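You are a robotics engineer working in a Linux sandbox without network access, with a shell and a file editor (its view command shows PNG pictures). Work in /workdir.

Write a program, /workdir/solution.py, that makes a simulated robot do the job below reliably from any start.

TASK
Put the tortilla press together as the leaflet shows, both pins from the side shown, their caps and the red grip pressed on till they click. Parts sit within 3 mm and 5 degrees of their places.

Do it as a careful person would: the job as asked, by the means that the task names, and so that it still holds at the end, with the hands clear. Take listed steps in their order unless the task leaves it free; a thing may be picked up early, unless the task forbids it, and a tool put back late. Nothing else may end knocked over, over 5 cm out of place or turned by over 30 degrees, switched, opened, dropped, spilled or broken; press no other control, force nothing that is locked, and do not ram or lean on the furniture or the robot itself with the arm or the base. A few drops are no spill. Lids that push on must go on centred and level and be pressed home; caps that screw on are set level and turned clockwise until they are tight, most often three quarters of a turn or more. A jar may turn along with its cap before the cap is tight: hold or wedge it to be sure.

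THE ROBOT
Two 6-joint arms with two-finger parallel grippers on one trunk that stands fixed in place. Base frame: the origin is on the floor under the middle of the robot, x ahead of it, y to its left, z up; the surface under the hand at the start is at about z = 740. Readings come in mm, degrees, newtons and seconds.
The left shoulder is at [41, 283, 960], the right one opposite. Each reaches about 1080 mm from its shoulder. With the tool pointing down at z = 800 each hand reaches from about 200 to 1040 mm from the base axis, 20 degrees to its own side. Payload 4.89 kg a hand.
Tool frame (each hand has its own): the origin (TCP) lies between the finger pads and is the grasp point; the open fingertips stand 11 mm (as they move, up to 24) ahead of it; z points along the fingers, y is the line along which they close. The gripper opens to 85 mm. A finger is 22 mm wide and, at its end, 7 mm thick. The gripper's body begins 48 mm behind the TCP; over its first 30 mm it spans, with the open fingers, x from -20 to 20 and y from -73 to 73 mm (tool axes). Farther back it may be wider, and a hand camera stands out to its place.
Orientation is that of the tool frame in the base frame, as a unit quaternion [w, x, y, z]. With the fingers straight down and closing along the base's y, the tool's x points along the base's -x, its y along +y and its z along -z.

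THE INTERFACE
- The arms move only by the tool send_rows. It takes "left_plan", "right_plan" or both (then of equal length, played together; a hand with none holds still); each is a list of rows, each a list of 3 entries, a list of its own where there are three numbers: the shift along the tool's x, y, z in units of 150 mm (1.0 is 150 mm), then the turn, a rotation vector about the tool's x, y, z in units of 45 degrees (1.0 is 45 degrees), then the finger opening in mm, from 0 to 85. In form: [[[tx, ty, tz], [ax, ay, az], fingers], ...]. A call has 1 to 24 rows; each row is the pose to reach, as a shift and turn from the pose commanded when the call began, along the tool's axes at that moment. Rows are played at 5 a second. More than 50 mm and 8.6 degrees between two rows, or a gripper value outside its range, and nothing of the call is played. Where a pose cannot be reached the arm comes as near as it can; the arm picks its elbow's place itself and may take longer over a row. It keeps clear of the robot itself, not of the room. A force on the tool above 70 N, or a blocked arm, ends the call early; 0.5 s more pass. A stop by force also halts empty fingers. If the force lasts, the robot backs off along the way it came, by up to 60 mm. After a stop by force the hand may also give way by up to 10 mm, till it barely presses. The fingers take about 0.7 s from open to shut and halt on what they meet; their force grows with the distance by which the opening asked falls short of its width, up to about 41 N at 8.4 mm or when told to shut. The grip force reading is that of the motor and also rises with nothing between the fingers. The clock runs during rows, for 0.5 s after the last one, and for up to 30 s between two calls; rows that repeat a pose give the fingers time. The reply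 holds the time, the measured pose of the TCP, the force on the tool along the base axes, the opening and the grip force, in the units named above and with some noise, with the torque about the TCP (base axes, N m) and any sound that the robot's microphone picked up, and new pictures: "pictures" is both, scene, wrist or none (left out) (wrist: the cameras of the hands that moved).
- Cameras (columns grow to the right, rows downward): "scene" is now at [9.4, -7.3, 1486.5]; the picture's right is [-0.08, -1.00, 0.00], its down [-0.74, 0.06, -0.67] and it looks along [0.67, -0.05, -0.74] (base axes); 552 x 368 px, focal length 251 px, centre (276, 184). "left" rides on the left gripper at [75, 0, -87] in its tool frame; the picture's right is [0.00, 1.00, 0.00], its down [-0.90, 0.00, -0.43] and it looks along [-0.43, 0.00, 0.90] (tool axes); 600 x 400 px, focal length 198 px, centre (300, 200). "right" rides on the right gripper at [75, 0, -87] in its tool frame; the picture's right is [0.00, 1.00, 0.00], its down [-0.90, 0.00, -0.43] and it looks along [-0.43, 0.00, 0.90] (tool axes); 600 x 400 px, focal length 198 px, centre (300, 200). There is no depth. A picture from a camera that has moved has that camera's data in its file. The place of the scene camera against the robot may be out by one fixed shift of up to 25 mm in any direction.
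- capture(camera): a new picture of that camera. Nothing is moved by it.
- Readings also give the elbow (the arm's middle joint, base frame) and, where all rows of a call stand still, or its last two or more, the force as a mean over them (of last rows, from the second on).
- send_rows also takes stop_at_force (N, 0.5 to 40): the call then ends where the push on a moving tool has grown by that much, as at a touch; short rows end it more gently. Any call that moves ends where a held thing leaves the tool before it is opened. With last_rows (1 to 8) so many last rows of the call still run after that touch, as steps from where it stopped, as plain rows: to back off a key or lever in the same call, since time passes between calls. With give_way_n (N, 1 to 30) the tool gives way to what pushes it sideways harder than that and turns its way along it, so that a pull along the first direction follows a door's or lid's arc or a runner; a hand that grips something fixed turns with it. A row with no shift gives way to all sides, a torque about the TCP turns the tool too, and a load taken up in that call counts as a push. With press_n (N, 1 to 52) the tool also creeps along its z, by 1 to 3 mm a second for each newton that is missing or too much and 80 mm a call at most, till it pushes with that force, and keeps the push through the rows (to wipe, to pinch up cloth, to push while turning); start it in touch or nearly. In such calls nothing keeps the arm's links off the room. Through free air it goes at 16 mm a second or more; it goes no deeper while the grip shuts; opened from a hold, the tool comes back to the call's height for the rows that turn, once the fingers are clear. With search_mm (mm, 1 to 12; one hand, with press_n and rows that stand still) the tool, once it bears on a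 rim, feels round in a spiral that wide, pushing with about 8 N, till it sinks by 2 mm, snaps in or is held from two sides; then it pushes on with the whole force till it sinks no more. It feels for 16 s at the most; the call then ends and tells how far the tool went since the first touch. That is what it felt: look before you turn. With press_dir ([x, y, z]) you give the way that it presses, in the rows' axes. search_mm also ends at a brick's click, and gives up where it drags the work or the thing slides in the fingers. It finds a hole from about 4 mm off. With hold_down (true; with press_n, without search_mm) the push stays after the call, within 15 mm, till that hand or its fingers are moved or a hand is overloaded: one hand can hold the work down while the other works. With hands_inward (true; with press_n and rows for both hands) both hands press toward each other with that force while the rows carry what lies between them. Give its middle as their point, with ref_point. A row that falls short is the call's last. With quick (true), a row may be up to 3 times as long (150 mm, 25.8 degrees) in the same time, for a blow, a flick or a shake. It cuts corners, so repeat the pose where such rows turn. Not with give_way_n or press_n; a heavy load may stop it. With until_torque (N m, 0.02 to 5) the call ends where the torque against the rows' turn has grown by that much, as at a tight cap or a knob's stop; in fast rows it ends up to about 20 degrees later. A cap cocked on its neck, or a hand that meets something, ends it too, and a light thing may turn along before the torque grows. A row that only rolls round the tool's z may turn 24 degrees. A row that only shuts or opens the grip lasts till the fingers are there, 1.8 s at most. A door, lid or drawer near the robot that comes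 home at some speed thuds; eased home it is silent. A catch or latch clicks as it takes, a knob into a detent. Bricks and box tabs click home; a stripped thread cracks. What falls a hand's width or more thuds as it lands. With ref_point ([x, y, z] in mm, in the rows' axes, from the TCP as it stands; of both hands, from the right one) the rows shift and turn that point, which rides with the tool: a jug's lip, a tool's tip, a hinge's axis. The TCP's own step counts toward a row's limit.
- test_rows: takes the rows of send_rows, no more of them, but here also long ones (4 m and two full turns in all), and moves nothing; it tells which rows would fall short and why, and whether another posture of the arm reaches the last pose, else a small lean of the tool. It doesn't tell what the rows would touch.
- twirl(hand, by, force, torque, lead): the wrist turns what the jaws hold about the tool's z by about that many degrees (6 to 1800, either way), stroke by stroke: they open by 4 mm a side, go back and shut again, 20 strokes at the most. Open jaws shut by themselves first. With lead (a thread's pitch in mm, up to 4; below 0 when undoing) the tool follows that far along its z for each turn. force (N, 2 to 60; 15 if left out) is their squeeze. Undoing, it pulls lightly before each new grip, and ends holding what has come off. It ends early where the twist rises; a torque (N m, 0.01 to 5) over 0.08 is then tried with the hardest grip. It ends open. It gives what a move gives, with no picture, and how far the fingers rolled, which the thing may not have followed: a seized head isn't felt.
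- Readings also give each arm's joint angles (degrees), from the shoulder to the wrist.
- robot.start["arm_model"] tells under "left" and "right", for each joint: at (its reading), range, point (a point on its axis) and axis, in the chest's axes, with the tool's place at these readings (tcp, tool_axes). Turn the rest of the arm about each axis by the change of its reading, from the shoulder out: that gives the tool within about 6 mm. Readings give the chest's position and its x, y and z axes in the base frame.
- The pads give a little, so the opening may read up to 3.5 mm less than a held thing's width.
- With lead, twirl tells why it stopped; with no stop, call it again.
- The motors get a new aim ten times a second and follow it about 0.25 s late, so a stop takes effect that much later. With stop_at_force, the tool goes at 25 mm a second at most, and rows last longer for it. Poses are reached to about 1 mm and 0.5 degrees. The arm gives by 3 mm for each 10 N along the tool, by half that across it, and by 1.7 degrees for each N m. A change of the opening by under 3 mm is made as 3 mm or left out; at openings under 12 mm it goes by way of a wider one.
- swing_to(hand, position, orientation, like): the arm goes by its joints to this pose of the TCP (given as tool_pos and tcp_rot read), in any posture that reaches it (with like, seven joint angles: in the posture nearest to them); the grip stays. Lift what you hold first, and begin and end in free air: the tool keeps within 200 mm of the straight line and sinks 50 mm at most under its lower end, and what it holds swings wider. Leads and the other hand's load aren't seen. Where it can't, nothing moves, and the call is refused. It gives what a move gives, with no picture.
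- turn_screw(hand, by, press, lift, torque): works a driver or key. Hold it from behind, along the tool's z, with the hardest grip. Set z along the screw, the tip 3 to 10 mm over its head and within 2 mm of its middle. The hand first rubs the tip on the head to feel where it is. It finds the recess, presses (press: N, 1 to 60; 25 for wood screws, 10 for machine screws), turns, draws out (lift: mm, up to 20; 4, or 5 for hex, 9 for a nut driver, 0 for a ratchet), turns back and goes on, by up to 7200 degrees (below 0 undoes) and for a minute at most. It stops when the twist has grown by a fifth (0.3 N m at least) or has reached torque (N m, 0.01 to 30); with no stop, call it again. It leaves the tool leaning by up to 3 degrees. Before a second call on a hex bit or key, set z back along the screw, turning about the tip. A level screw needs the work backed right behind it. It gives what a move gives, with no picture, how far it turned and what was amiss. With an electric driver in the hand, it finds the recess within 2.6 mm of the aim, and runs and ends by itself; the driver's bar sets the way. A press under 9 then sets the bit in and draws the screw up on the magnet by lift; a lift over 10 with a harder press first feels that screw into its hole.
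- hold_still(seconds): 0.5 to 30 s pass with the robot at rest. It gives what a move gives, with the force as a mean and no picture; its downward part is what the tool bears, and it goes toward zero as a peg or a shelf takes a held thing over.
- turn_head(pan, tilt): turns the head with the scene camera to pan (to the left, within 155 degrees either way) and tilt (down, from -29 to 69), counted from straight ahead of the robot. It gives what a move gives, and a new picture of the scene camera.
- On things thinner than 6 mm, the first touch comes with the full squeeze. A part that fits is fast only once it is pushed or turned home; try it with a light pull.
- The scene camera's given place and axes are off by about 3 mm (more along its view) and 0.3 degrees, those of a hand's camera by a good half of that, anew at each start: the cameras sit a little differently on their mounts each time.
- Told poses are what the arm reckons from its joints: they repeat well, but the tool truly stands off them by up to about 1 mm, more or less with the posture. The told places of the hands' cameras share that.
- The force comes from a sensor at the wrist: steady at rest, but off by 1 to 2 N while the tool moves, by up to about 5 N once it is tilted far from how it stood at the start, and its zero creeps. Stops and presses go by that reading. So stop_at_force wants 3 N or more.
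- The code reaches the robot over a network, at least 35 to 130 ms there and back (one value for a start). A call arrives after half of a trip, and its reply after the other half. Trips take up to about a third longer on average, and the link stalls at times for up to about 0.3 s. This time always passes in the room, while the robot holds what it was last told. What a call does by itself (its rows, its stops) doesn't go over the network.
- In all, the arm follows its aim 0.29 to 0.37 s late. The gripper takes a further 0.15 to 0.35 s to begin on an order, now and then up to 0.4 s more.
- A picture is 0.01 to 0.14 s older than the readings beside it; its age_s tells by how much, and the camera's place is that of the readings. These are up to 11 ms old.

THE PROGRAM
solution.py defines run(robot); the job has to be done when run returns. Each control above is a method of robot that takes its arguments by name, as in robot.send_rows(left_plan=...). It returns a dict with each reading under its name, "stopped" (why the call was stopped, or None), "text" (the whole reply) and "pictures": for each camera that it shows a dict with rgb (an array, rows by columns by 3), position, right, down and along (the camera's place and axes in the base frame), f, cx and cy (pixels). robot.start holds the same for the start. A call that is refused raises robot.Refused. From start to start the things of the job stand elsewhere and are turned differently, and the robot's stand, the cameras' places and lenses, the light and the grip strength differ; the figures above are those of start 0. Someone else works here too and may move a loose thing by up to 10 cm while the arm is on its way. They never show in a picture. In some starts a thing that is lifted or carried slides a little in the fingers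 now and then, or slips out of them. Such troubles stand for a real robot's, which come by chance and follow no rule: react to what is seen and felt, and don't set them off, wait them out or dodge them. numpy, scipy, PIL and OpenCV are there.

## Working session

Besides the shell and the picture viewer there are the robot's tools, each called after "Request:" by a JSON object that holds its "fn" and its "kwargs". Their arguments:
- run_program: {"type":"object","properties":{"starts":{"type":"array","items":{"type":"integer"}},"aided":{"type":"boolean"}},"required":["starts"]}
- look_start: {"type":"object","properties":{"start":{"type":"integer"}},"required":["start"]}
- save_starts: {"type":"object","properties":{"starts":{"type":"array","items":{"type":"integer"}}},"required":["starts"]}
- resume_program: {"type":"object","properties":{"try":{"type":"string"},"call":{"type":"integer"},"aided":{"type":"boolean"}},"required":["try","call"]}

Start 0 reads:
clock: 0.0
left_tool_pos: [593.6, 210.3, 1062.7]
left_tcp_rot: [0.0, 0.0, 1.0, 0.0]
left_ft_force: [0.0, 0.0, 0.0]
left_torque: [0.0, 0.0, 0.0]
left_finger_gap: 85.0
left_grip_force: 0.1
left_joint angles: [7.9, 9.8, 0.0, 91.1, 100.9, 90.0, 7.9]
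left_elbow: [131.0, 403.0, 1378.8]
right_tool_pos: [636.3, -281.0, 993.2]
right_tcp_rot: [0.0, 0.0, 1.0, 0.0]
right_ft_force: [0.0, 0.0, 0.0]
right_torque: [0.0, 0.0, 0.0]
right_finger_gap: 85.0
right_grip_force: 0.0
right_joint angles: [0.5, 15.0, 0.0, 95.2, 110.2, 90.0, 0.5]
right_elbow: [169.9, -412.1, 1371.1]
chest position: [0.1, 0.0, 960.0]
chest axes: [[1.0, 0.0, 0.0], [0.0, 1.0, 0.0], [0.0, 0.0, 1.0]]
head pan, tilt: [-4.3, 47.9]
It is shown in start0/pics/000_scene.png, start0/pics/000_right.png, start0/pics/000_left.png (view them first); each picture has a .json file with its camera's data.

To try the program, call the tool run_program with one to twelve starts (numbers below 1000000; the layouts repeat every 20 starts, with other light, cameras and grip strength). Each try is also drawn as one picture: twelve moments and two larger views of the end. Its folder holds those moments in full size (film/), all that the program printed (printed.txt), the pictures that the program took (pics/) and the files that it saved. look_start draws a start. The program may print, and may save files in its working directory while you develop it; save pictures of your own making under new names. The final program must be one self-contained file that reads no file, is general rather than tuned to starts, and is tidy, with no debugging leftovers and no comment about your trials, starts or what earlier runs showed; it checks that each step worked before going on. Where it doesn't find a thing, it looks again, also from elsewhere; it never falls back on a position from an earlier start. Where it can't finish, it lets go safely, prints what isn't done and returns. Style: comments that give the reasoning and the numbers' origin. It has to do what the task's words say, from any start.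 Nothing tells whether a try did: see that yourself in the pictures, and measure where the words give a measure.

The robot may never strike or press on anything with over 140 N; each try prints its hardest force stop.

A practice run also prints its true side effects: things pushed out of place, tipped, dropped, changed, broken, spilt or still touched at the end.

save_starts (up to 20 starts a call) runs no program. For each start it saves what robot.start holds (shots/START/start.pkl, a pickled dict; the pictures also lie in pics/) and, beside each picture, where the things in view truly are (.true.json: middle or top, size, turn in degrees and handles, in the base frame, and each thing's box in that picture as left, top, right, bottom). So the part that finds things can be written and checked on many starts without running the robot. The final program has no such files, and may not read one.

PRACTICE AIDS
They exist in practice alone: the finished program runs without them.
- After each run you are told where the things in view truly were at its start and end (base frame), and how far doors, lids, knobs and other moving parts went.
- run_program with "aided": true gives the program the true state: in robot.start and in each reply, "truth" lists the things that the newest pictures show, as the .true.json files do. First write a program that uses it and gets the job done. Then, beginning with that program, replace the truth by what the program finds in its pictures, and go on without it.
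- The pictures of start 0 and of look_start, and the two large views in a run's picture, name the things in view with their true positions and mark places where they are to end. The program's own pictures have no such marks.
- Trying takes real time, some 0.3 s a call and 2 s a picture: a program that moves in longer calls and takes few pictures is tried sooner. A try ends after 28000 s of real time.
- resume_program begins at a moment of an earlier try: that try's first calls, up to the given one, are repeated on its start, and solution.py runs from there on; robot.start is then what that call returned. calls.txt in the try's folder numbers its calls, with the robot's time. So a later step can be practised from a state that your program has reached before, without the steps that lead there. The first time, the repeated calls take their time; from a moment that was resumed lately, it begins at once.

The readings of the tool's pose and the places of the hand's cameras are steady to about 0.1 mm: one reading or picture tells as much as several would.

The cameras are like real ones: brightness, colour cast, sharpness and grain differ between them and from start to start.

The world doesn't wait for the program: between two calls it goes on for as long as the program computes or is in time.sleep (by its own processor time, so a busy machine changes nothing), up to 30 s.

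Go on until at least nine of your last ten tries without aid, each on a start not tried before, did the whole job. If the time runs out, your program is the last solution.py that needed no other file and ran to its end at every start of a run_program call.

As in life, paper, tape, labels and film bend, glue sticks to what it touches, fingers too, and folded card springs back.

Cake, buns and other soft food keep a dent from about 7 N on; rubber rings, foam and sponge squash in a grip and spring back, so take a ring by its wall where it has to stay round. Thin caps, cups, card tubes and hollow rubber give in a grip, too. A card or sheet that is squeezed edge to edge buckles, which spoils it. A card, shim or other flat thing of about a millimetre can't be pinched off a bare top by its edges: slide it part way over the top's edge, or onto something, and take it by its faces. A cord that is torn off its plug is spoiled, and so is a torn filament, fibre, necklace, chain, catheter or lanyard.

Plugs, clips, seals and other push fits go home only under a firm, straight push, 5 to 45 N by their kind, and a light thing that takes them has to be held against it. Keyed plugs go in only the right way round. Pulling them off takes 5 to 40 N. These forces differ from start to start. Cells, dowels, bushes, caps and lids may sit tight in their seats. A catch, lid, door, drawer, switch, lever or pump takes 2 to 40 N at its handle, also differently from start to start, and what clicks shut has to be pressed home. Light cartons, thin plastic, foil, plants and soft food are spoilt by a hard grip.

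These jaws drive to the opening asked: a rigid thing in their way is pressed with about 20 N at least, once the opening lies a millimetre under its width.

```bash
cd /workdir; ls -laR . | head -50; for f in start0/pics/*.json; do echo $f; cat $f; echo; done; nproc; free -g; python3 --version
```

```text
.:
total 16
drwxr-xr-x  4 agent agent 4096 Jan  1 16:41 .
drwxr-xr-x 22 root  root  4096 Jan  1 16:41 ..
drwxr-xr-x  2 agent agent 4096 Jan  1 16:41 pics
drwxr-xr-x  3 agent agent 4096 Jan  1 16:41 start0

./pics:
total 8
drwxr-xr-x 2 agent agent 4096 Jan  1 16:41 .
drwxr-xr-x 4 agent agent 4096 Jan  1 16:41 ..

./start0:
total 12
drwxr-xr-x 3 agent agent 4096 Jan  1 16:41 .
drwxr-xr-x 4 agent agent 4096 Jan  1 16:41 ..
drwxr-xr-x 2 agent agent 4096 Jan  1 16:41 pics

./start0/pics:
total 968
drwxr-xr-x 2 agent agent   4096 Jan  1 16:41 .
drwxr-xr-x 3 agent agent   4096 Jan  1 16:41 ..
-rw-r--r-- 1 agent agent    192 Jan  1  1970 000_left.json
-rw-r--r-- 1 agent agent 286922 Jan  1  1970 000_left.png
-rw-r--r-- 1 agent agent    193 Jan  1  1970 000_right.json
-rw-r--r-- 1 agent agent 332504 Jan  1  1970 000_right.png
-rw-r--r-- 1 agent agent    194 Jan  1  1970 000_scene.json
-rw-r--r-- 1 agent agent 342054 Jan  1  1970 000_scene.png
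start0/pics/000_left.json
{"position": [518.0, 210.0, 1149.1], "right": [0.0003, 1.0, 0.0011], "down": [0.9031, -0.0007, 0.4296], "along": [0.4296, 0.0008, -0.9031], "f": 197.5, "cx": 300.0, "cy": 200.0, "age_s": 0.04}
start0/pics/000_right.json
{"position": [562.5, -281.9, 1081.9], "right": [0.0006, 1.0, 0.0008], "down": [0.9029, -0.001, 0.4297], "along": [0.4297, 0.0005, -0.9029], "f": 197.5, "cx": 300.0, "cy": 200.0, "age_s": 0.028}
start0/pics/000_scene.json
{"position": [9.4, -7.3, 1486.5], "right": [-0.0758, -0.9971, 0.0], "down": [-0.7396, 0.0562, -0.6707], "along": [0.6688, -0.0508, -0.7417], "f": 250.8, "cx": 276.0, "cy": 184.0, "age_s": 0.014}
2
               total        used        free      shared  buff/cache   available
Mem:               3           0           3           0           0           3
Swap:              0           0           0
Python 3.13.15
```

View /workdir/start0/pics/000_scene.png

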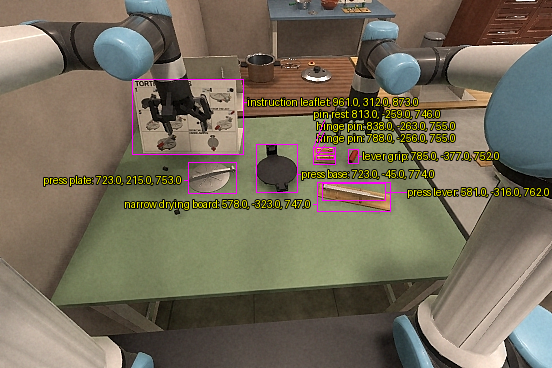

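View /workdir/start0/pics/000_right.png

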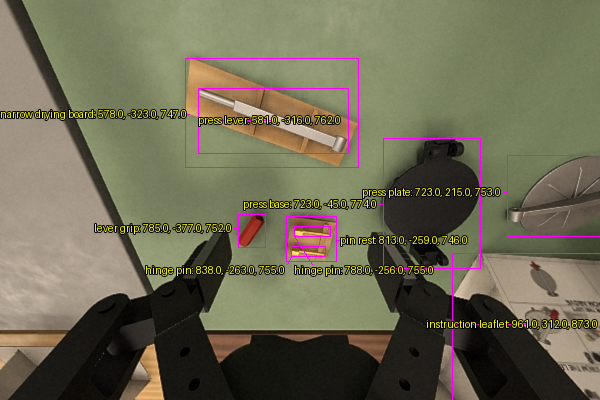

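View /workdir/start0/pics/000_left.png

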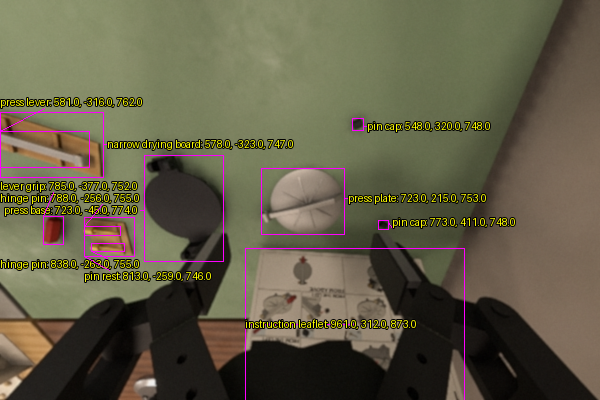

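Request:
{"fn": "save_starts", "kwargs": {"starts": [0,1,2,3,4,5,6,7,8,9,10,11,12,13,14,15,16,17,18,19]}}

```text
shots/0: start.pkl, pics/000_scene.true.json, pics/000_right.true.json, pics/000_left.true.json
shots/1: start.pkl, pics/000_scene.true.json, pics/000_right.true.json, pics/000_left.true.json
shots/2: start.pkl, pics/000_scene.true.json, pics/000_right.true.json, pics/000_left.true.json
shots/3: start.pkl, pics/000_scene.true.json, pics/000_right.true.json, pics/000_left.true.json
shots/4: start.pkl, pics/000_scene.true.json, pics/000_right.true.json, pics/000_left.true.json
shots/5: start.pkl, pics/000_scene.true.json, pics/000_right.true.json, pics/000_left.true.json
shots/6: start.pkl, pics/000_scene.true.json, pics/000_right.true.json, pics/000_left.true.json
shots/7: start.pkl, pics/000_scene.true.json, pics/000_right.true.json, pics/000_left.true.json
shots/8: start.pkl, pics/000_scene.true.json, pics/000_right.true.json, pics/000_left.true.json
shots/9: start.pkl, pics/000_scene.true.json, pics/000_right.true.json, pics/000_left.true.json
shots/10: start.pkl, pics/000_scene.true.json, pics/000_right.true.json, pics/000_left.true.json
shots/11: start.pkl, pics/000_scene.true.json, pics/000_right.true.json, pics/000_left.true.json
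shots/12: start.pkl, pics/000_scene.true.json, pics/000_right.true.json, pics/000_left.true.json
shots/13: start.pkl, pics/000_scene.true.json, pics/000_right.true.json, pics/000_left.true.json
shots/14: start.pkl, pics/000_scene.true.json, pics/000_right.true.json, pics/000_left.true.json
shots/15: start.pkl, pics/000_scene.true.json, pics/000_right.true.json, pics/000_left.true.json
shots/16: start.pkl, pics/000_scene.true.json, pics/000_right.true.json, pics/000_left.true.json
shots/17: start.pkl, pics/000_scene.true.json, pics/000_right.true.json, pics/000_left.true.json
shots/18: start.pkl, pics/000_scene.true.json, pics/000_right.true.json, pics/000_left.true.json
shots/19: start.pkl, pics/000_scene.true.json, pics/000_right.true.json, pics/000_left.true.json
```

```bash
cd /workdir; ls -la shots/0 shots/0/pics; cat shots/0/pics/000_scene.true.json; echo; cat shots/0/pics/000_left.true.json; python3 -c "
import pickle
s=pickle.load(open('shots/0/start.pkl','rb'))
for k,v in s.items():
    if k=='pictures':
        for c,p in v.items(): print(c,{a:(b if a!='rgb' else b.shape) for a,b in p.items()})
    else: print(k,repr(v))
"; pip list 2>/dev/null
```

```text
shots/0:
total 2020
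drwxr-xr-x  3 agent agent    4096 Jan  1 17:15 .
drwxr-xr-x 22 agent agent    4096 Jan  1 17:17 ..
drwxr-xr-x  2 agent agent    4096 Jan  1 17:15 pics
-rw-r--r--  1 agent agent 2054090 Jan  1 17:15 start.pkl

shots/0/pics:
total 972
drwxr-xr-x 2 agent agent   4096 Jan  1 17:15 .
drwxr-xr-x 3 agent agent   4096 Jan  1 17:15 ..
-rw-r--r-- 1 agent agent    192 Jan  1  1970 000_left.json
-rw-r--r-- 1 agent agent 278189 Jan  1  1970 000_left.png
-rw-r--r-- 1 agent agent   1908 Jan  1  1970 000_left.true.json
-rw-r--r-- 1 agent agent    193 Jan  1  1970 000_right.json
-rw-r--r-- 1 agent agent 335640 Jan  1  1970 000_right.png
-rw-r--r-- 1 agent agent   1858 Jan  1  1970 000_right.true.json
-rw-r--r-- 1 agent agent    194 Jan  1  1970 000_scene.json
-rw-r--r-- 1 agent agent 345455 Jan  1  1970 000_scene.png
-rw-r--r-- 1 agent agent   1859 Jan  1  1970 000_scene.true.json
{"time_s": 0.0, "things": [{"name": "press base", "centre": [723.0, -45.0, 774.0], "size": [166.0, 230.0, 68.0], "yaw": -83.0, "tilt": 0, "foot_top_z": [740.0, 808.0], "box": [256, 144, 297, 192]}, {"name": "press plate", "centre": [723.0, 215.0, 753.0], "size": [166.0, 192.0, 27.0], "yaw": 17.0, "tilt": 0, "foot_top_z": [740.0, 767.0], "box": [188, 162, 236, 193]}, {"name": "press lever", "centre": [581.0, -316.0, 762.0], "size": [22.0, 20.0, 225.0], "yaw": -19.0, "tilt": 90, "foot_top_z": [752.0, 772.0], "box": [322, 183, 385, 200]}, {"name": "hinge pin", "centre": [788.0, -256.0, 755.0], "size": [16.0, 18.0, 72.0], "yaw": -99.0, "tilt": 90, "foot_top_z": [747.0, 763.0], "box": [316, 155, 334, 159]}, {"name": "hinge pin", "centre": [838.0, -263.0, 755.0], "size": [16.0, 18.0, 72.0], "yaw": -99.0, "tilt": 90, "foot_top_z": [747.0, 763.0], "box": [316, 147, 333, 152]}, {"name": "lever grip", "centre": [785.0, -377.0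, 752.0], "size": [23.0, 27.0, 70.0], "yaw": 147.0, "tilt": 90, "foot_top_z": [740.0, 763.0], "box": [348, 149, 358, 163]}, {"name": "pin cap", "centre": [548.0, 320.0, 748.0], "size": [16.0, 18.0, 17.0], "yaw": 114.0, "tilt": 90, "foot_top_z": [740.0, 756.0]}, {"name": "pin cap", "centre": [773.0, 411.0, 748.0], "size": [16.0, 18.0, 17.0], "yaw": 65.0, "tilt": 90, "foot_top_z": [740.0, 756.0]}, {"name": "narrow drying board", "centre": [578.0, -323.0, 747.0], "size": [260.0, 75.0, 15.0], "yaw": -109.0, "tilt": 0, "foot_top_z": [740.0, 755.0], "box": [317, 182, 390, 211]}, {"name": "pin rest", "centre": [813.0, -259.0, 746.0], "size": [90.0, 100.0, 12.0], "yaw": -99.0, "tilt": 0, "foot_top_z": [740.0, 752.0], "box": [313, 147, 335, 164]}, {"name": "instruction leaflet", "centre": [961.0, 312.0, 873.0], "size": [420.0, 193.0, 265.0], "yaw": -95.0, "tilt": 0, "foot_top_z": [740.0, 1005.0], "box": [132, 79, 243, 154]}]}
{"time_s": 0.0, "things": [{"name": "press base", "centre": [723.0, -45.0, 774.0], "size": [166.0, 230.0, 68.0], "yaw": -83.0, "tilt": 0, "foot_top_z": [740.0, 808.0], "box": [144, 155, 223, 261]}, {"name": "press plate", "centre": [723.0, 215.0, 753.0], "size": [166.0, 192.0, 27.0], "yaw": 17.0, "tilt": 0, "foot_top_z": [740.0, 767.0], "box": [261, 168, 344, 234]}, {"name": "press lever", "centre": [581.0, -316.0, 762.0], "size": [22.0, 20.0, 225.0], "yaw": -19.0, "tilt": 90, "foot_top_z": [752.0, 772.0], "box": [0, 131, 89, 167]}, {"name": "hinge pin", "centre": [788.0, -256.0, 755.0], "size": [16.0, 18.0, 72.0], "yaw": -99.0, "tilt": 90, "foot_top_z": [747.0, 763.0], "box": [84, 226, 120, 235]}, {"name": "hinge pin", "centre": [838.0, -263.0, 755.0], "size": [16.0, 18.0, 72.0], "yaw": -99.0, "tilt": 90, "foot_top_z": [747.0, 763.0], "box": [91, 243, 124,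 251]}, {"name": "lever grip", "centre": [785.0, -377.0, 752.0], "size": [23.0, 27.0, 70.0], "yaw": 147.0, "tilt": 90, "foot_top_z": [740.0, 763.0], "box": [43, 216, 63, 244]}, {"name": "pin cap", "centre": [548.0, 320.0, 748.0], "size": [16.0, 18.0, 17.0], "yaw": 114.0, "tilt": 90, "foot_top_z": [740.0, 756.0], "box": [352, 118, 363, 130]}, {"name": "pin cap", "centre": [773.0, 411.0, 748.0], "size": [16.0, 18.0, 17.0], "yaw": 65.0, "tilt": 90, "foot_top_z": [740.0, 756.0], "box": [378, 220, 388, 229]}, {"name": "narrow drying board", "centre": [578.0, -323.0, 747.0], "size": [260.0, 75.0, 15.0], "yaw": -109.0, "tilt": 0, "foot_top_z": [740.0, 755.0], "box": [0, 112, 103, 177]}, {"name": "pin rest", "centre": [813.0, -259.0, 746.0], "size": [90.0, 100.0, 12.0], "yaw": -99.0, "tilt": 0, "foot_top_z": [740.0, 752.0], "box": [84, 217, 134, 256]}, {"name": "instruction leaflet", "centre": [961.0, 312.0, 873.0], "size": [420.0, 193.0, 265.0], "yaw": -95.0, "tilt": 0, "foot_top_z": [740.0, 1005.0], "box": [245, 248, 464, 400]}]}stopped None
text 'clock: 0.0\nleft_tool_pos: [593.6, 210.3, 1062.7]\nleft_tcp_rot: [0.0, 0.0, 1.0, 0.0]\nleft_ft_force: [0.0, 0.0, 0.0]\nleft_torque: [0.0, 0.0, 0.0]\nleft_finger_gap: 85.0\nleft_grip_force: 0.1\nleft_joint angles: [7.9, 9.8, 0.0, 91.1, 100.9, 90.0, 7.9]\nleft_elbow: [131.0, 403.0, 1378.8]\nright_tool_pos: [636.3, -281.0, 993.2]\nright_tcp_rot: [0.0, 0.0, 1.0, 0.0]\nright_ft_force: [0.0, 0.0, 0.0]\nright_torque: [0.0, 0.0, 0.0]\nright_finger_gap: 85.0\nright_grip_force: 0.0\nright_joint angles: [0.5, 15.0, 0.0, 95.2, 110.2, 90.0, 0.5]\nright_elbow: [169.9, -412.1, 1371.1]\nchest position: [0.1, 0.0, 960.0]\nchest axes: [[1.0, 0.0, 0.0], [0.0, 1.0, 0.0], [0.0, 0.0, 1.0]]\nhead pan, tilt: [-4.3, 47.9]'
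clock 0.0
left_tool_pos [593.6, 210.3, 1062.7]
left_tcp_rot [0.0, 0.0, 1.0, 0.0]
left_ft_force [0.0, 0.0, 0.0]
left_torque [0.0, 0.0, 0.0]
left_finger_gap 85.0
left_grip_force 0.1
left_joint angles [7.9, 9.8, 0.0, 91.1, 100.9, 90.0, 7.9]
left_elbow [131.0, 403.0, 1378.8]
right_tool_pos [636.3, -281.0, 993.2]
right_tcp_rot [0.0, 0.0, 1.0, 0.0]
right_ft_force [0.0, 0.0, 0.0]
right_torque [0.0, 0.0, 0.0]
right_finger_gap 85.0
right_grip_force 0.0
right_joint angles [0.5, 15.0, 0.0, 95.2, 110.2, 90.0, 0.5]
right_elbow [169.9, -412.1, 1371.1]
chest position [0.1, 0.0, 960.0]
chest axes [[1.0, 0.0, 0.0], [0.0, 1.0, 0.0], [0.0, 0.0, 1.0]]
head pan, tilt [-4.3, 47.9]
scene {'position': array([   9.4,   -7.3, 1486.5]), 'right': array([-0.0758, -0.9971,  0.    ]), 'down': array([-0.7396,  0.0562, -0.6707]), 'along': array([ 0.6688, -0.0508, -0.7417]), 'f': 250.8, 'cx': 276.0, 'cy': 184.0, 'age_s': 0.014, 'rgb': (368, 552, 3)}
right {'position': array([ 562.5, -281.9, 1081.9]), 'right': array([6.e-04, 1.e+00, 8.e-04]), 'down': array([ 0.9029, -0.001 ,  0.4297]), 'along': array([ 4.297e-01,  5.000e-04, -9.029e-01]), 'f': 197.5, 'cx': 300.0, 'cy': 200.0, 'age_s': 0.028, 'rgb': (400, 600, 3)}
left {'position': array([ 518. ,  210. , 1149.1]), 'right': array([3.0e-04, 1.0e+00, 1.1e-03]), 'down': array([ 9.031e-01, -7.000e-04,  4.296e-01]), 'along': array([ 4.296e-01,  8.000e-04, -9.031e-01]), 'f': 197.5, 'cx': 300.0, 'cy': 200.0, 'age_s': 0.04, 'rgb': (400, 600, 3)}
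arm_model {'left': {'at': [7.93, 9.81, 0.0, 91.07, 100.89, 89.99, 7.92], 'range': [[-170.0, 170.0], [-95.0, 112.0], [0.0, 0.0], [2.0, 164.0], [-66.0, 273.0], [-170.0, 170.0], [-175.0, 175.0]], 'point': [[60.0, 420.0, 0.0], [41.0, 283.3, 0.0], [41.0, 283.3, 0.0], [130.8, 403.1, 418.8], [512.1, 349.9, 344.8], [494.5, 224.2, 344.8], [593.6, 210.3, 244.8]], 'axis': [[0.0, 0.0, -1.0], [0.138, 0.9904, 0.0], [0.0, 0.0, 0.0], [0.138, 0.9904, 0.0], [-0.138, -0.9904, 0.0], [0.9904, -0.138, 0.0001], [-0.0001, 0.0002, 1.0]], 'slides': [False, False, False, False, False, False, False], 'tcp': [593.6, 210.3, 102.7], 'tool_axes': [[-1.0, 0.0001, -0.0001], [0.0001, 1.0, -0.0002], [0.0001, -0.0002, -1.0]]}, 'right': {'at': [0.5, 14.98, 0.0, 95.21, 110.2, 90.02, 0.53], 'range': [[-170.0, 170.0], [-95.0, 112.0], [0.0, 0.0], [2.0, 164.0], [-66.0, 273.0], [-170.0, 170.0], [-175.0, 175.0]], 'point': [[60.0, -420.0, 0.0], [58.8, -282.0, 0.0], [58.8, -282.0, 0.0], [169.8, -412.0, 410.6], [537.7, -408.8, 275.3], [536.6, -281.8, 275.3], [636.6, -281.0, 175.3]], 'axis': [[0.0, 0.0, 1.0], [-0.0088, 1.0, 0.0], [0.0, 0.0, 0.0], [-0.0088, 1.0, 0.0], [0.0088, -1.0, 0.0], [-1.0, -0.0088, -0.0003], [0.0003, -0.0003, -1.0]], 'slides': [False, False, False, False, False, False, False], 'tcp': [636.7, -281.0, 33.3], 'tool_axes': [[-1.0, 0.0005, -0.0003], [0.0005, 1.0, -0.0003], [0.0003, -0.0003, -1.0]]}}
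```

```bash
cd /workdir; mkdir -p tmp; python3 -c "
import json,pickle
for s in range(20):
    d={}
    for c in ['scene','left','right']:
        t=json.load(open(f'shots/{s}/pics/000_{c}.true.json'))
        for th in t['things']:
            d[(th['name'],tuple(th['centre']))]=th
    st=pickle.load(open(f'shots/{s}/start.pkl','rb'))
    print('START',s,st['left_tool_pos'],st['right_tool_pos'],st['chest position'],st['head pan, tilt'])
    for k,th in sorted(d.items()):
        print('   ',th['name'],th['centre'],th['size'],th['yaw'],th['tilt'],th['foot_top_z'], {a:b for a,b in th.items() if a not in ('name','centre','size','yaw','tilt','foot_top_z','box')} or '')
"; python3 -c "
from PIL import Image
for k in range(2):
    W=Image.new('RGB',(552*3,368*4))
    for i in range(10):
        W.paste(Image.open(f'shots/{k*10+i}/pics/000_scene.png'),(552*(i%3),368*(i//3)))
    W.save(f'tmp/m{k}.png')
"; python3 -m pip list 2>/dev/null; python3 -c "import numpy,scipy,cv2,PIL;print(numpy.__version__,scipy.__version__,cv2.__version__,PIL.__version__)"; which gcc g++ cc
```

```text
START 0 [593.6, 210.3, 1062.7] [636.3, -281.0, 993.2] [0.1, 0.0, 960.0] [-4.3, 47.9]
    hinge pin [788.0, -256.0, 755.0] [16.0, 18.0, 72.0] -99.0 90 [747.0, 763.0] 
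    hinge pin [838.0, -263.0, 755.0] [16.0, 18.0, 72.0] -99.0 90 [747.0, 763.0] 
    instruction leaflet [961.0, 312.0, 873.0] [420.0, 193.0, 265.0] -95.0 0 [740.0, 1005.0] 
    lever grip [785.0, -377.0, 752.0] [23.0, 27.0, 70.0] 147.0 90 [740.0, 763.0] 
    narrow drying board [578.0, -323.0, 747.0] [260.0, 75.0, 15.0] -109.0 0 [740.0, 755.0] 
    pin cap [548.0, 320.0, 748.0] [16.0, 18.0, 17.0] 114.0 90 [740.0, 756.0] 
    pin cap [773.0, 411.0, 748.0] [16.0, 18.0, 17.0] 65.0 90 [740.0, 756.0] 
    pin rest [813.0, -259.0, 746.0] [90.0, 100.0, 12.0] -99.0 0 [740.0, 752.0] 
    press base [723.0, -45.0, 774.0] [166.0, 230.0, 68.0] -83.0 0 [740.0, 808.0] 
    press lever [581.0, -316.0, 762.0] [22.0, 20.0, 225.0] -19.0 90 [752.0, 772.0] 
    press plate [723.0, 215.0, 753.0] [166.0, 192.0, 27.0] 17.0 0 [740.0, 767.0] 
START 1 [664.6, 152.1, 1021.5] [492.5, -334.0, 993.8] [-0.1, 0.0, 959.9] [-3.1, 48.8]
    hinge pin [668.0, -315.0, 755.0] [16.0, 18.0, 72.0] -102.0 90 [747.0, 763.0] 
    hinge pin [717.0, -325.0, 755.0] [16.0, 18.0, 72.0] -102.0 90 [747.0, 763.0] 
    instruction leaflet [958.0, 266.0, 873.0] [420.0, 193.0, 265.0] -89.0 0 [740.0, 1005.0] 
    lever grip [832.0, -324.0, 752.0] [23.0, 27.0, 70.0] 160.0 90 [740.0, 763.0] 
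    narrow drying board [549.0, -363.0, 747.0] [260.0, 75.0, 15.0] -100.0 0 [740.0, 755.0] 
    pin cap [574.0, 347.0, 748.0] [16.0, 18.0, 17.0] 92.0 90 [740.0, 756.0] 
    pin cap [745.0, 343.0, 748.0] [16.0, 18.0, 17.0] 53.0 90 [740.0, 756.0] 
    pin rest [692.0, -320.0, 746.0] [90.0, 100.0, 12.0] -102.0 0 [740.0, 752.0] 
    press base [578.0, -109.0, 774.0] [166.0, 230.0, 68.0] 90.0 0 [740.0, 808.0] 
    press lever [551.0, -355.0, 762.0] [22.0, 20.0, 225.0] -10.0 90 [752.0, 772.0] 
    press plate [689.0, 187.0, 753.0] [166.0, 192.0, 27.0] 62.0 0 [740.0, 767.0] 
START 2 [711.2, 260.5, 1003.0] [626.8, -204.1, 1073.3] [0.0, -0.0, 960.1] [14.2, 39.0]
    hinge pin [842.0, -74.0, 755.0] [16.0, 18.0, 72.0] -54.0 90 [747.0, 763.0] 
    hinge pin [882.0, -45.0, 755.0] [16.0, 18.0, 72.0] -54.0 90 [747.0, 763.0] 
    instruction leaflet [981.0, 419.0, 873.0] [420.0, 193.0, 265.0] -109.0 0 [740.0, 1005.0] 
    lever grip [906.0, -266.0, 752.0] [23.0, 27.0, 70.0] 175.0 90 [740.0, 763.0] 
    narrow drying board [672.0, -283.0, 747.0] [260.0, 75.0, 15.0] -84.0 0 [740.0, 755.0] 
    pin cap [559.0, 396.0, 748.0] [16.0, 18.0, 17.0] 122.0 90 [740.0, 756.0] 
    pin cap [675.0, 440.0, 748.0] [16.0, 18.0, 17.0] 127.0 90 [740.0, 756.0] 
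    pin rest [862.0, -60.0, 746.0] [90.0, 100.0, 12.0] -54.0 0 [740.0, 752.0] 
    press base [588.0, 11.0, 774.0] [166.0, 230.0, 68.0] -78.0 0 [740.0, 808.0] 
    press lever [671.0, -276.0, 762.0] [22.0, 20.0, 225.0] 6.0 90 [752.0, 772.0] 
    press plate [609.0, 243.0, 753.0] [166.0, 192.0, 27.0] -101.0 0 [740.0, 767.0] 
START 3 [550.7, 104.3, 1076.9] [624.7, -460.4, 1004.8] [0.0, -0.1, 959.8] [-16.4, 45.9]
    hinge pin [834.0, -279.0, 755.0] [16.0, 18.0, 72.0] -121.0 90 [747.0, 763.0] 
    hinge pin [877.0, -305.0, 755.0] [16.0, 18.0, 72.0] -121.0 90 [747.0, 763.0] 
    lever grip [734.0, -368.0, 752.0] [23.0, 27.0, 70.0] -180.0 90 [740.0, 763.0] 
    narrow drying board [569.0, -370.0, 747.0] [260.0, 75.0, 15.0] -71.0 0 [740.0, 755.0] 
    pin cap [732.0, 375.0, 748.0] [16.0, 18.0, 17.0] 58.0 90 [740.0, 756.0] 
    pin cap [782.0, 371.0, 748.0] [16.0, 18.0, 17.0] 124.0 90 [740.0, 756.0] 
    pin rest [855.0, -292.0, 746.0] [90.0, 100.0, 12.0] -121.0 0 [740.0, 752.0] 
    press base [812.0, -115.0, 774.0] [166.0, 230.0, 68.0] -95.0 0 [740.0, 808.0] 
    press lever [567.0, -363.0, 762.0] [22.0, 20.0, 225.0] 19.0 90 [752.0, 772.0] 
    press plate [666.0, 180.0, 753.0] [166.0, 192.0, 27.0] -29.0 0 [740.0, 767.0] 
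START 4 [545.0, 130.6, 998.8] [570.9, -276.8, 1079.6] [-0.1, 0.0, 960.0] [0.9, 50.8]
    hinge pin [792.0, -246.0, 755.0] [16.0, 18.0, 72.0] -90.0 90 [747.0, 763.0] 
    hinge pin [842.0, -246.0, 755.0] [16.0, 18.0, 72.0] -90.0 90 [747.0, 763.0] 
    instruction leaflet [890.0, 353.0, 873.0] [420.0, 193.0, 265.0] -94.0 0 [740.0, 1005.0] 
    lever grip [846.0, -412.0, 752.0] [23.0, 27.0, 70.0] 157.0 90 [740.0, 763.0] 
    narrow drying board [613.0, -346.0, 747.0] [260.0, 75.0, 15.0] -71.0 0 [740.0, 755.0] 
    pin cap [579.0, 351.0, 748.0] [16.0, 18.0, 17.0] 118.0 90 [740.0, 756.0] 
    pin cap [733.0, 353.0, 748.0] [16.0, 18.0, 17.0] 94.0 90 [740.0, 756.0] 
    pin rest [817.0, -246.0, 746.0] [90.0, 100.0, 12.0] -90.0 0 [740.0, 752.0] 
    press base [691.0, -24.0, 774.0] [166.0, 230.0, 68.0] -63.0 0 [740.0, 808.0] 
    press lever [610.0, -338.0, 762.0] [22.0, 20.0, 225.0] 19.0 90 [752.0, 772.0] 
    press plate [497.0, 219.0, 753.0] [166.0, 192.0, 27.0] 100.0 0 [740.0, 767.0] 
START 5 [527.2, 190.3, 1083.7] [670.1, -403.0, 1095.5] [-0.1, -0.1, 960.0] [-8.1, 47.7]
    hinge pin [871.0, -173.0, 755.0] [16.0, 18.0, 72.0] -105.0 90 [747.0, 763.0] 
    hinge pin [920.0, -186.0, 755.0] [16.0, 18.0, 72.0] -105.0 90 [747.0, 763.0] 
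    lever grip [786.0, -378.0, 752.0] [23.0, 27.0, 70.0] 149.0 90 [740.0, 763.0] 
    narrow drying board [503.0, -351.0, 747.0] [260.0, 75.0, 15.0] -115.0 0 [740.0, 755.0] 
    pin cap [528.0, 271.0, 748.0] [16.0, 18.0, 17.0] 60.0 90 [740.0, 756.0] 
    pin cap [587.0, 368.0, 748.0] [16.0, 18.0, 17.0] 69.0 90 [740.0, 756.0] 
    press base [622.0, -87.0, 774.0] [166.0, 230.0, 68.0] 73.0 0 [740.0, 808.0] 
    press lever [507.0, -344.0, 762.0] [22.0, 20.0, 225.0] -25.0 90 [752.0, 772.0] 
    press plate [712.0, 160.0, 753.0] [166.0, 192.0, 27.0] -165.0 0 [740.0, 767.0] 
START 6 [690.3, 316.9, 1021.0] [694.8, -345.4, 1013.3] [0.0, -0.0, 960.0] [5.5, 53.0]
    hinge pin [725.0, -214.0, 755.0] [16.0, 18.0, 72.0] -65.0 90 [747.0, 763.0] 
    hinge pin [770.0, -193.0, 755.0] [16.0, 18.0, 72.0] -65.0 90 [747.0, 763.0] 
    instruction leaflet [915.0, 288.0, 873.0] [420.0, 193.0, 265.0] -83.0 0 [740.0, 1005.0] 
    lever grip [630.0, -361.0, 752.0] [23.0, 27.0, 70.0] -168.0 90 [740.0, 763.0] 
    narrow drying board [490.0, -288.0, 747.0] [260.0, 75.0, 15.0] -72.0 0 [740.0, 755.0] 
    pin cap [561.0, 422.0, 748.0] [16.0, 18.0, 17.0] 121.0 90 [740.0, 756.0] 
    pin cap [697.0, 415.0, 748.0] [16.0, 18.0, 17.0] 106.0 90 [740.0, 756.0] 
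    pin rest [748.0, -204.0, 746.0] [90.0, 100.0, 12.0] -65.0 0 [740.0, 752.0] 
    press base [595.0, -7.0, 774.0] [166.0, 230.0, 68.0] 95.0 0 [740.0, 808.0] 
    press lever [487.0, -281.0, 762.0] [22.0, 20.0, 225.0] 18.0 90 [752.0, 772.0] 
    press plate [652.0, 235.0, 753.0] [166.0, 192.0, 27.0] -161.0 0 [740.0, 767.0] 
START 7 [545.5, 127.8, 1037.8] [499.3, -343.1, 1005.2] [0.0, 0.1, 960.0] [-3.9, 49.2]
    hinge pin [639.0, -272.0, 755.0] [16.0, 18.0, 72.0] -115.0 90 [747.0, 763.0] 
    hinge pin [685.0, -293.0, 755.0] [16.0, 18.0, 72.0] -115.0 90 [747.0, 763.0] 
    instruction leaflet [892.0, 127.0, 873.0] [420.0, 193.0, 265.0] -92.0 0 [740.0, 1005.0] 
    lever grip [694.0, -427.0, 752.0] [23.0, 27.0, 70.0] 168.0 90 [740.0, 763.0] 
    narrow drying board [499.0, -337.0, 747.0] [260.0, 75.0, 15.0] -87.0 0 [740.0, 755.0] 
    pin cap [671.0, 381.0, 748.0] [16.0, 18.0, 17.0] 94.0 90 [740.0, 756.0] 
    pin cap [703.0, 322.0, 748.0] [16.0, 18.0, 17.0] 65.0 90 [740.0, 756.0] 
    pin rest [662.0, -283.0, 746.0] [90.0, 100.0, 12.0] -115.0 0 [740.0, 752.0] 
    press base [655.0, -88.0, 774.0] [166.0, 230.0, 68.0] 0.0 0 [740.0, 808.0] 
    press lever [499.0, -329.0, 762.0] [22.0, 20.0, 225.0] 3.0 90 [752.0, 772.0] 
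    press plate [651.0, 168.0, 753.0] [166.0, 192.0, 27.0] -106.0 0 [740.0, 767.0] 
START 8 [682.8, 287.2, 1038.0] [544.2, -273.3, 1093.4] [-0.0, 0.1, 959.9] [-4.9, 52.5]
    hinge pin [725.0, -195.0, 755.0] [16.0, 18.0, 72.0] -63.0 90 [747.0, 763.0] 
    hinge pin [770.0, -172.0, 755.0] [16.0, 18.0, 72.0] -63.0 90 [747.0, 763.0] 
    instruction leaflet [890.0, 162.0, 873.0] [420.0, 193.0, 265.0] -85.0 0 [740.0, 1005.0] 
    lever grip [728.0, -300.0, 752.0] [23.0, 27.0, 70.0] -174.0 90 [740.0, 763.0] 
    narrow drying board [555.0, -285.0, 747.0] [260.0, 75.0, 15.0] -109.0 0 [740.0, 755.0] 
    pin cap [708.0, 311.0, 748.0] [16.0, 18.0, 17.0] 112.0 90 [740.0, 756.0] 
    pin cap [734.0, 270.0, 748.0] [16.0, 18.0, 17.0] 66.0 90 [740.0, 756.0] 
    pin rest [748.0, -184.0, 746.0] [90.0, 100.0, 12.0] -63.0 0 [740.0, 752.0] 
    press base [623.0, -3.0, 774.0] [166.0, 230.0, 68.0] 92.0 0 [740.0, 808.0] 
    press lever [558.0, -278.0, 762.0] [22.0, 20.0, 225.0] -19.0 90 [752.0, 772.0] 
    press plate [556.0, 233.0, 753.0] [166.0, 192.0, 27.0] -27.0 0 [740.0, 767.0] 
START 9 [545.5, 132.0, 1102.7] [596.0, -278.5, 998.3] [-0.1, 0.1, 959.9] [-4.8, 48.9]
    hinge pin [820.0, -196.0, 755.0] [16.0, 18.0, 72.0] -127.0 90 [747.0, 763.0] 
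    hinge pin [860.0, -227.0, 755.0] [16.0, 18.0, 72.0] -127.0 90 [747.0, 763.0] 
    lever grip [921.0, -341.0, 752.0] [23.0, 27.0, 70.0] 176.0 90 [740.0, 763.0] 
    narrow drying board [648.0, -381.0, 747.0] [260.0, 75.0, 15.0] -96.0 0 [740.0, 755.0] 
    pin cap [567.0, 311.0, 748.0] [16.0, 18.0, 17.0] 63.0 90 [740.0, 756.0] 
    pin cap [890.0, 335.0, 748.0] [16.0, 18.0, 17.0] 63.0 90 [740.0, 756.0] 
    pin rest [840.0, -211.0, 746.0] [90.0, 100.0, 12.0] -127.0 0 [740.0, 752.0] 
    press base [618.0, -39.0, 774.0] [166.0, 230.0, 68.0] 65.0 0 [740.0, 808.0] 
    press lever [649.0, -374.0, 762.0] [22.0, 20.0, 225.0] -6.0 90 [752.0, 772.0] 
    press plate [749.0, 201.0, 753.0] [166.0, 192.0, 27.0] -82.0 0 [740.0, 767.0] 
START 10 [648.4, 185.9, 1036.7] [600.0, -393.3, 1012.9] [-0.0, -0.1, 960.1] [-5.0, 45.6]
    hinge pin [790.0, -276.0, 755.0] [16.0, 18.0, 72.0] -106.0 90 [747.0, 763.0] 
    hinge pin [838.0, -290.0, 755.0] [16.0, 18.0, 72.0] -106.0 90 [747.0, 763.0] 
    instruction leaflet [1028.0, 239.0, 873.0] [420.0, 193.0, 265.0] -88.0 0 [740.0, 1005.0] 
    lever grip [714.0, -419.0, 752.0] [23.0, 27.0, 70.0] 161.0 90 [740.0, 763.0] 
    narrow drying board [567.0, -269.0, 747.0] [260.0, 75.0, 15.0] -77.0 0 [740.0, 755.0] 
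    pin cap [710.0, 351.0, 748.0] [16.0, 18.0, 17.0] 63.0 90 [740.0, 756.0] 
    pin cap [874.0, 337.0, 748.0] [16.0, 18.0, 17.0] 73.0 90 [740.0, 756.0] 
    pin rest [814.0, -283.0, 746.0] [90.0, 100.0, 12.0] -106.0 0 [740.0, 752.0] 
    press base [853.0, -111.0, 774.0] [166.0, 230.0, 68.0] 97.0 0 [740.0, 808.0] 
    press lever [565.0, -262.0, 762.0] [22.0, 20.0, 225.0] 13.0 90 [752.0, 772.0] 
    press plate [743.0, 179.0, 753.0] [166.0, 192.0, 27.0] -43.0 0 [740.0, 767.0] 
START 11 [534.9, 166.6, 1071.6] [630.3, -295.3, 1097.1] [-0.1, 0.1, 960.0] [0.5, 50.3]
    hinge pin [767.0, -174.0, 755.0] [16.0, 18.0, 72.0] -89.0 90 [747.0, 763.0] 
    hinge pin [817.0, -173.0, 755.0] [16.0, 18.0, 72.0] -89.0 90 [747.0, 763.0] 
    instruction leaflet [869.0, 276.0, 873.0] [420.0, 193.0, 265.0] -86.0 0 [740.0, 1005.0] 
    lever grip [760.0, -333.0, 752.0] [23.0, 27.0, 70.0] 168.0 90 [740.0, 763.0] 
    narrow drying board [540.0, -266.0, 747.0] [260.0, 75.0, 15.0] -69.0 0 [740.0, 755.0] 
    pin cap [490.0, 454.0, 748.0] [16.0, 18.0, 17.0] 66.0 90 [740.0, 756.0] 
    pin cap [703.0, 409.0, 748.0] [16.0, 18.0, 17.0] 64.0 90 [740.0, 756.0] 
    pin rest [792.0, -173.0, 746.0] [90.0, 100.0, 12.0] -89.0 0 [740.0, 752.0] 
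    press base [581.0, -5.0, 774.0] [166.0, 230.0, 68.0] -103.0 0 [740.0, 808.0] 
    press lever [538.0, -259.0, 762.0] [22.0, 20.0, 225.0] 21.0 90 [752.0, 772.0] 
    press plate [617.0, 251.0, 753.0] [166.0, 192.0, 27.0] -165.0 0 [740.0, 767.0] 
START 12 [589.0, 113.2, 1000.1] [646.4, -290.8, 1003.9] [-0.0, 0.0, 960.0] [-6.5, 49.4]
    hinge pin [766.0, -261.0, 755.0] [16.0, 18.0, 72.0] -94.0 90 [747.0, 763.0] 
    hinge pin [816.0, -265.0, 755.0] [16.0, 18.0, 72.0] -94.0 90 [747.0, 763.0] 
    lever grip [836.0, -375.0, 752.0] [23.0, 27.0, 70.0] 170.0 90 [740.0, 763.0] 
    narrow drying board [594.0, -322.0, 747.0] [260.0, 75.0, 15.0] -116.0 0 [740.0, 755.0] 
    pin cap [525.0, 315.0, 748.0] [16.0, 18.0, 17.0] 57.0 90 [740.0, 756.0] 
    pin cap [815.0, 297.0, 748.0] [16.0, 18.0, 17.0] 68.0 90 [740.0, 756.0] 
    pin rest [791.0, -263.0, 746.0] [90.0, 100.0, 12.0] -94.0 0 [740.0, 752.0] 
    press base [609.0, -49.0, 774.0] [166.0, 230.0, 68.0] 83.0 0 [740.0, 808.0] 
    press lever [597.0, -315.0, 762.0] [22.0, 20.0, 225.0] -26.0 90 [752.0, 772.0] 
    press plate [533.0, 183.0, 753.0] [166.0, 192.0, 27.0] 0.0 0 [740.0, 767.0] 
START 13 [643.9, 257.1, 1097.8] [712.8, -372.9, 1006.1] [-0.1, -0.2, 960.1] [-3.3, 46.4]
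    hinge pin [816.0, -265.0, 755.0] [16.0, 18.0, 72.0] -102.0 90 [747.0, 763.0] 
    hinge pin [865.0, -275.0, 755.0] [16.0, 18.0, 72.0] -102.0 90 [747.0, 763.0] 
    lever grip [694.0, -368.0, 752.0] [23.0, 27.0, 70.0] -160.0 90 [740.0, 763.0] 
    narrow drying board [540.0, -315.0, 747.0] [260.0, 75.0, 15.0] -99.0 0 [740.0, 755.0] 
    pin cap [717.0, 333.0, 748.0] [16.0, 18.0, 17.0] 59.0 90 [740.0, 756.0] 
    pin cap [816.0, 332.0, 748.0] [16.0, 18.0, 17.0] 56.0 90 [740.0, 756.0] 
    pin rest [841.0, -270.0, 746.0] [90.0, 100.0, 12.0] -102.0 0 [740.0, 752.0] 
    press base [757.0, -91.0, 774.0] [166.0, 230.0, 68.0] -81.0 0 [740.0, 808.0] 
    press lever [541.0, -308.0, 762.0] [22.0, 20.0, 225.0] -9.0 90 [752.0, 772.0] 
    press plate [769.0, 170.0, 753.0] [166.0, 192.0, 27.0] 39.0 0 [740.0, 767.0] 
START 14 [589.6, 305.9, 1055.8] [543.4, -134.1, 1092.1] [-0.1, 0.0, 959.8] [7.6, 50.3]
    hinge pin [723.0, -93.0, 755.0] [16.0, 18.0, 72.0] -123.0 90 [747.0, 763.0] 
    hinge pin [765.0, -120.0, 755.0] [16.0, 18.0, 72.0] -123.0 90 [747.0, 763.0] 
    instruction leaflet [939.0, 227.0, 873.0] [420.0, 193.0, 265.0] -109.0 0 [740.0, 1005.0] 
    lever grip [883.0, -221.0, 752.0] [23.0, 27.0, 70.0] -162.0 90 [740.0, 763.0] 
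    narrow drying board [517.0, -205.0, 747.0] [260.0, 75.0, 15.0] -56.0 0 [740.0, 755.0] 
    pin cap [621.0, 472.0, 748.0] [16.0, 18.0, 17.0] 98.0 90 [740.0, 756.0] 
    pin cap [718.0, 411.0, 748.0] [16.0, 18.0, 17.0] 68.0 90 [740.0, 756.0] 
    pin rest [744.0, -106.0, 746.0] [90.0, 100.0, 12.0] -123.0 0 [740.0, 752.0] 
    press base [639.0, 80.0, 774.0] [166.0, 230.0, 68.0] 88.0 0 [740.0, 808.0] 
    press lever [513.0, -199.0, 762.0] [22.0, 20.0, 225.0] 34.0 90 [752.0, 772.0] 
    press plate [571.0, 309.0, 753.0] [166.0, 192.0, 27.0] 87.0 0 [740.0, 767.0] 
START 15 [517.6, 216.0, 1085.3] [563.7, -292.2, 1007.9] [-0.1, -0.0, 960.0] [-6.6, 50.2]
    hinge pin [650.0, -261.0, 755.0] [16.0, 18.0, 72.0] -75.0 90 [747.0, 763.0] 
    hinge pin [698.0, -248.0, 755.0] [16.0, 18.0, 72.0] -75.0 90 [747.0, 763.0] 
    lever grip [660.0, -364.0, 752.0] [23.0, 27.0, 70.0] 155.0 90 [740.0, 763.0] 
    narrow drying board [470.0, -331.0, 747.0] [260.0, 75.0, 15.0] -101.0 0 [740.0, 755.0] 
    pin cap [603.0, 352.0, 748.0] [16.0, 18.0, 17.0] 75.0 90 [740.0, 756.0] 
    pin cap [672.0, 348.0, 748.0] [16.0, 18.0, 17.0] 107.0 90 [740.0, 756.0] 
    pin rest [674.0, -254.0, 746.0] [90.0, 100.0, 12.0] -75.0 0 [740.0, 752.0] 
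    press base [649.0, -34.0, 774.0] [166.0, 230.0, 68.0] -112.0 0 [740.0, 808.0] 
    press lever [472.0, -323.0, 762.0] [22.0, 20.0, 225.0] -11.0 90 [752.0, 772.0] 
    press plate [594.0, 218.0, 753.0] [166.0, 192.0, 27.0] 92.0 0 [740.0, 767.0] 
START 16 [543.8, 135.6, 993.5] [631.4, -431.2, 1037.0] [0.2, -0.1, 960.1] [-10.5, 50.7]
    hinge pin [636.0, -266.0, 755.0] [16.0, 18.0, 72.0] -66.0 90 [747.0, 763.0] 
    hinge pin [682.0, -246.0, 755.0] [16.0, 18.0, 72.0] -66.0 90 [747.0, 763.0] 
    instruction leaflet [945.0, 256.0, 873.0] [420.0, 193.0, 265.0] -88.0 0 [740.0, 1005.0] 
    lever grip [593.0, -470.0, 752.0] [23.0, 27.0, 70.0] -165.0 90 [740.0, 763.0] 
    narrow drying board [453.0, -244.0, 747.0] [260.0, 75.0, 15.0] -119.0 0 [740.0, 755.0] 
    pin cap [539.0, 241.0, 748.0] [16.0, 18.0, 17.0] 114.0 90 [740.0, 756.0] 
    pin cap [659.0, 292.0, 748.0] [16.0, 18.0, 17.0] 129.0 90 [740.0, 756.0] 
    pin rest [659.0, -256.0, 746.0] [90.0, 100.0, 12.0] -66.0 0 [740.0, 752.0] 
    press base [688.0, -76.0, 774.0] [166.0, 230.0, 68.0] 91.0 0 [740.0, 808.0] 
    press lever [457.0, -237.0, 762.0] [22.0, 20.0, 225.0] -29.0 90 [752.0, 772.0] 
    press plate [688.0, 154.0, 753.0] [166.0, 192.0, 27.0] 101.0 0 [740.0, 767.0] 
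START 17 [674.3, 140.5, 994.1] [678.5, -339.7, 1054.8] [-0.2, -0.1, 960.0] [-6.1, 49.7]
    hinge pin [739.0, -248.0, 755.0] [16.0, 18.0, 72.0] -101.0 90 [747.0, 763.0] 
    hinge pin [788.0, -257.0, 755.0] [16.0, 18.0, 72.0] -101.0 90 [747.0, 763.0] 
    instruction leaflet [848.0, 330.0, 873.0] [420.0, 193.0, 265.0] -81.0 0 [740.0, 1005.0] 
    lever grip [820.0, -376.0, 752.0] [23.0, 27.0, 70.0] 178.0 90 [740.0, 763.0] 
    narrow drying board [499.0, -350.0, 747.0] [260.0, 75.0, 15.0] -91.0 0 [740.0, 755.0] 
    pin cap [610.0, 362.0, 748.0] [16.0, 18.0, 17.0] 87.0 90 [740.0, 756.0] 
    pin cap [636.0, 324.0, 748.0] [16.0, 18.0, 17.0] 94.0 90 [740.0, 756.0] 
    pin rest [764.0, -253.0, 746.0] [90.0, 100.0, 12.0] -101.0 0 [740.0, 752.0] 
    press base [670.0, -67.0, 774.0] [166.0, 230.0, 68.0] 82.0 0 [740.0, 808.0] 
    press lever [499.0, -343.0, 762.0] [22.0, 20.0, 225.0] -1.0 90 [752.0, 772.0] 
    press plate [556.0, 169.0, 753.0] [166.0, 192.0, 27.0] 155.0 0 [740.0, 767.0] 
START 18 [598.6, 147.7, 1083.0] [661.3, -263.0, 1022.2] [0.1, -0.0, 960.0] [-3.3, 48.9]
    hinge pin [706.0, -268.0, 755.0] [16.0, 18.0, 72.0] -74.0 90 [747.0, 763.0] 
    hinge pin [755.0, -254.0, 755.0] [16.0, 18.0, 72.0] -74.0 90 [747.0, 763.0] 
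    lever grip [732.0, -348.0, 752.0] [23.0, 27.0, 70.0] -178.0 90 [740.0, 763.0] 
    narrow drying board [578.0, -267.0, 747.0] [260.0, 75.0, 15.0] -73.0 0 [740.0, 755.0] 
    pin cap [516.0, 308.0, 748.0] [16.0, 18.0, 17.0] 81.0 90 [740.0, 756.0] 
    pin cap [704.0, 397.0, 748.0] [16.0, 18.0, 17.0] 92.0 90 [740.0, 756.0] 
    pin rest [730.0, -261.0, 746.0] [90.0, 100.0, 12.0] -74.0 0 [740.0, 752.0] 
    press base [711.0, -11.0, 774.0] [166.0, 230.0, 68.0] 90.0 0 [740.0, 808.0] 
    press lever [576.0, -260.0, 762.0] [22.0, 20.0, 225.0] 17.0 90 [752.0, 772.0] 
    press plate [677.0, 203.0, 753.0] [166.0, 192.0, 27.0] -13.0 0 [740.0, 767.0] 
START 19 [586.1, 99.7, 1056.2] [592.6, -434.6, 1065.3] [0.0, 0.0, 960.1] [-4.7, 50.5]
    hinge pin [742.0, -304.0, 755.0] [16.0, 18.0, 72.0] -108.0 90 [747.0, 763.0] 
    hinge pin [789.0, -320.0, 755.0] [16.0, 18.0, 72.0] -108.0 90 [747.0, 763.0] 
    instruction leaflet [978.0, 104.0, 873.0] [420.0, 193.0, 265.0] -98.0 0 [740.0, 1005.0] 
    lever grip [834.0, -462.0, 752.0] [23.0, 27.0, 70.0] 162.0 90 [740.0, 763.0] 
    narrow drying board [554.0, -361.0, 747.0] [260.0, 75.0, 15.0] -107.0 0 [740.0, 755.0] 
    pin cap [691.0, 366.0, 748.0] [16.0, 18.0, 17.0] 54.0 90 [740.0, 756.0] 
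    pin cap [693.0, 299.0, 748.0] [16.0, 18.0, 17.0] 80.0 90 [740.0, 756.0] 
    pin rest [766.0, -312.0, 746.0] [90.0, 100.0, 12.0] -108.0 0 [740.0, 752.0] 
    press base [649.0, -119.0, 774.0] [166.0, 230.0, 68.0] 92.0 0 [740.0, 808.0] 
    press lever [556.0, -354.0, 762.0] [22.0, 20.0, 225.0] -17.0 90 [752.0, 772.0] 
    press plate [566.0, 122.0, 753.0] [166.0, 192.0, 27.0] -53.0 0 [740.0, 767.0] 
2.3.5 1.16.1 4.12.0 12.3.0which: no gcc in (/usr/local/sbin:/usr/local/bin:/usr/sbin:/usr/bin:/sbin:/bin)
which: no g++ in (/usr/local/sbin:/usr/local/bin:/usr/sbin:/usr/bin:/sbin:/bin)
which: no cc in (/usr/local/sbin:/usr/local/bin:/usr/sbin:/usr/bin:/sbin:/bin)
```

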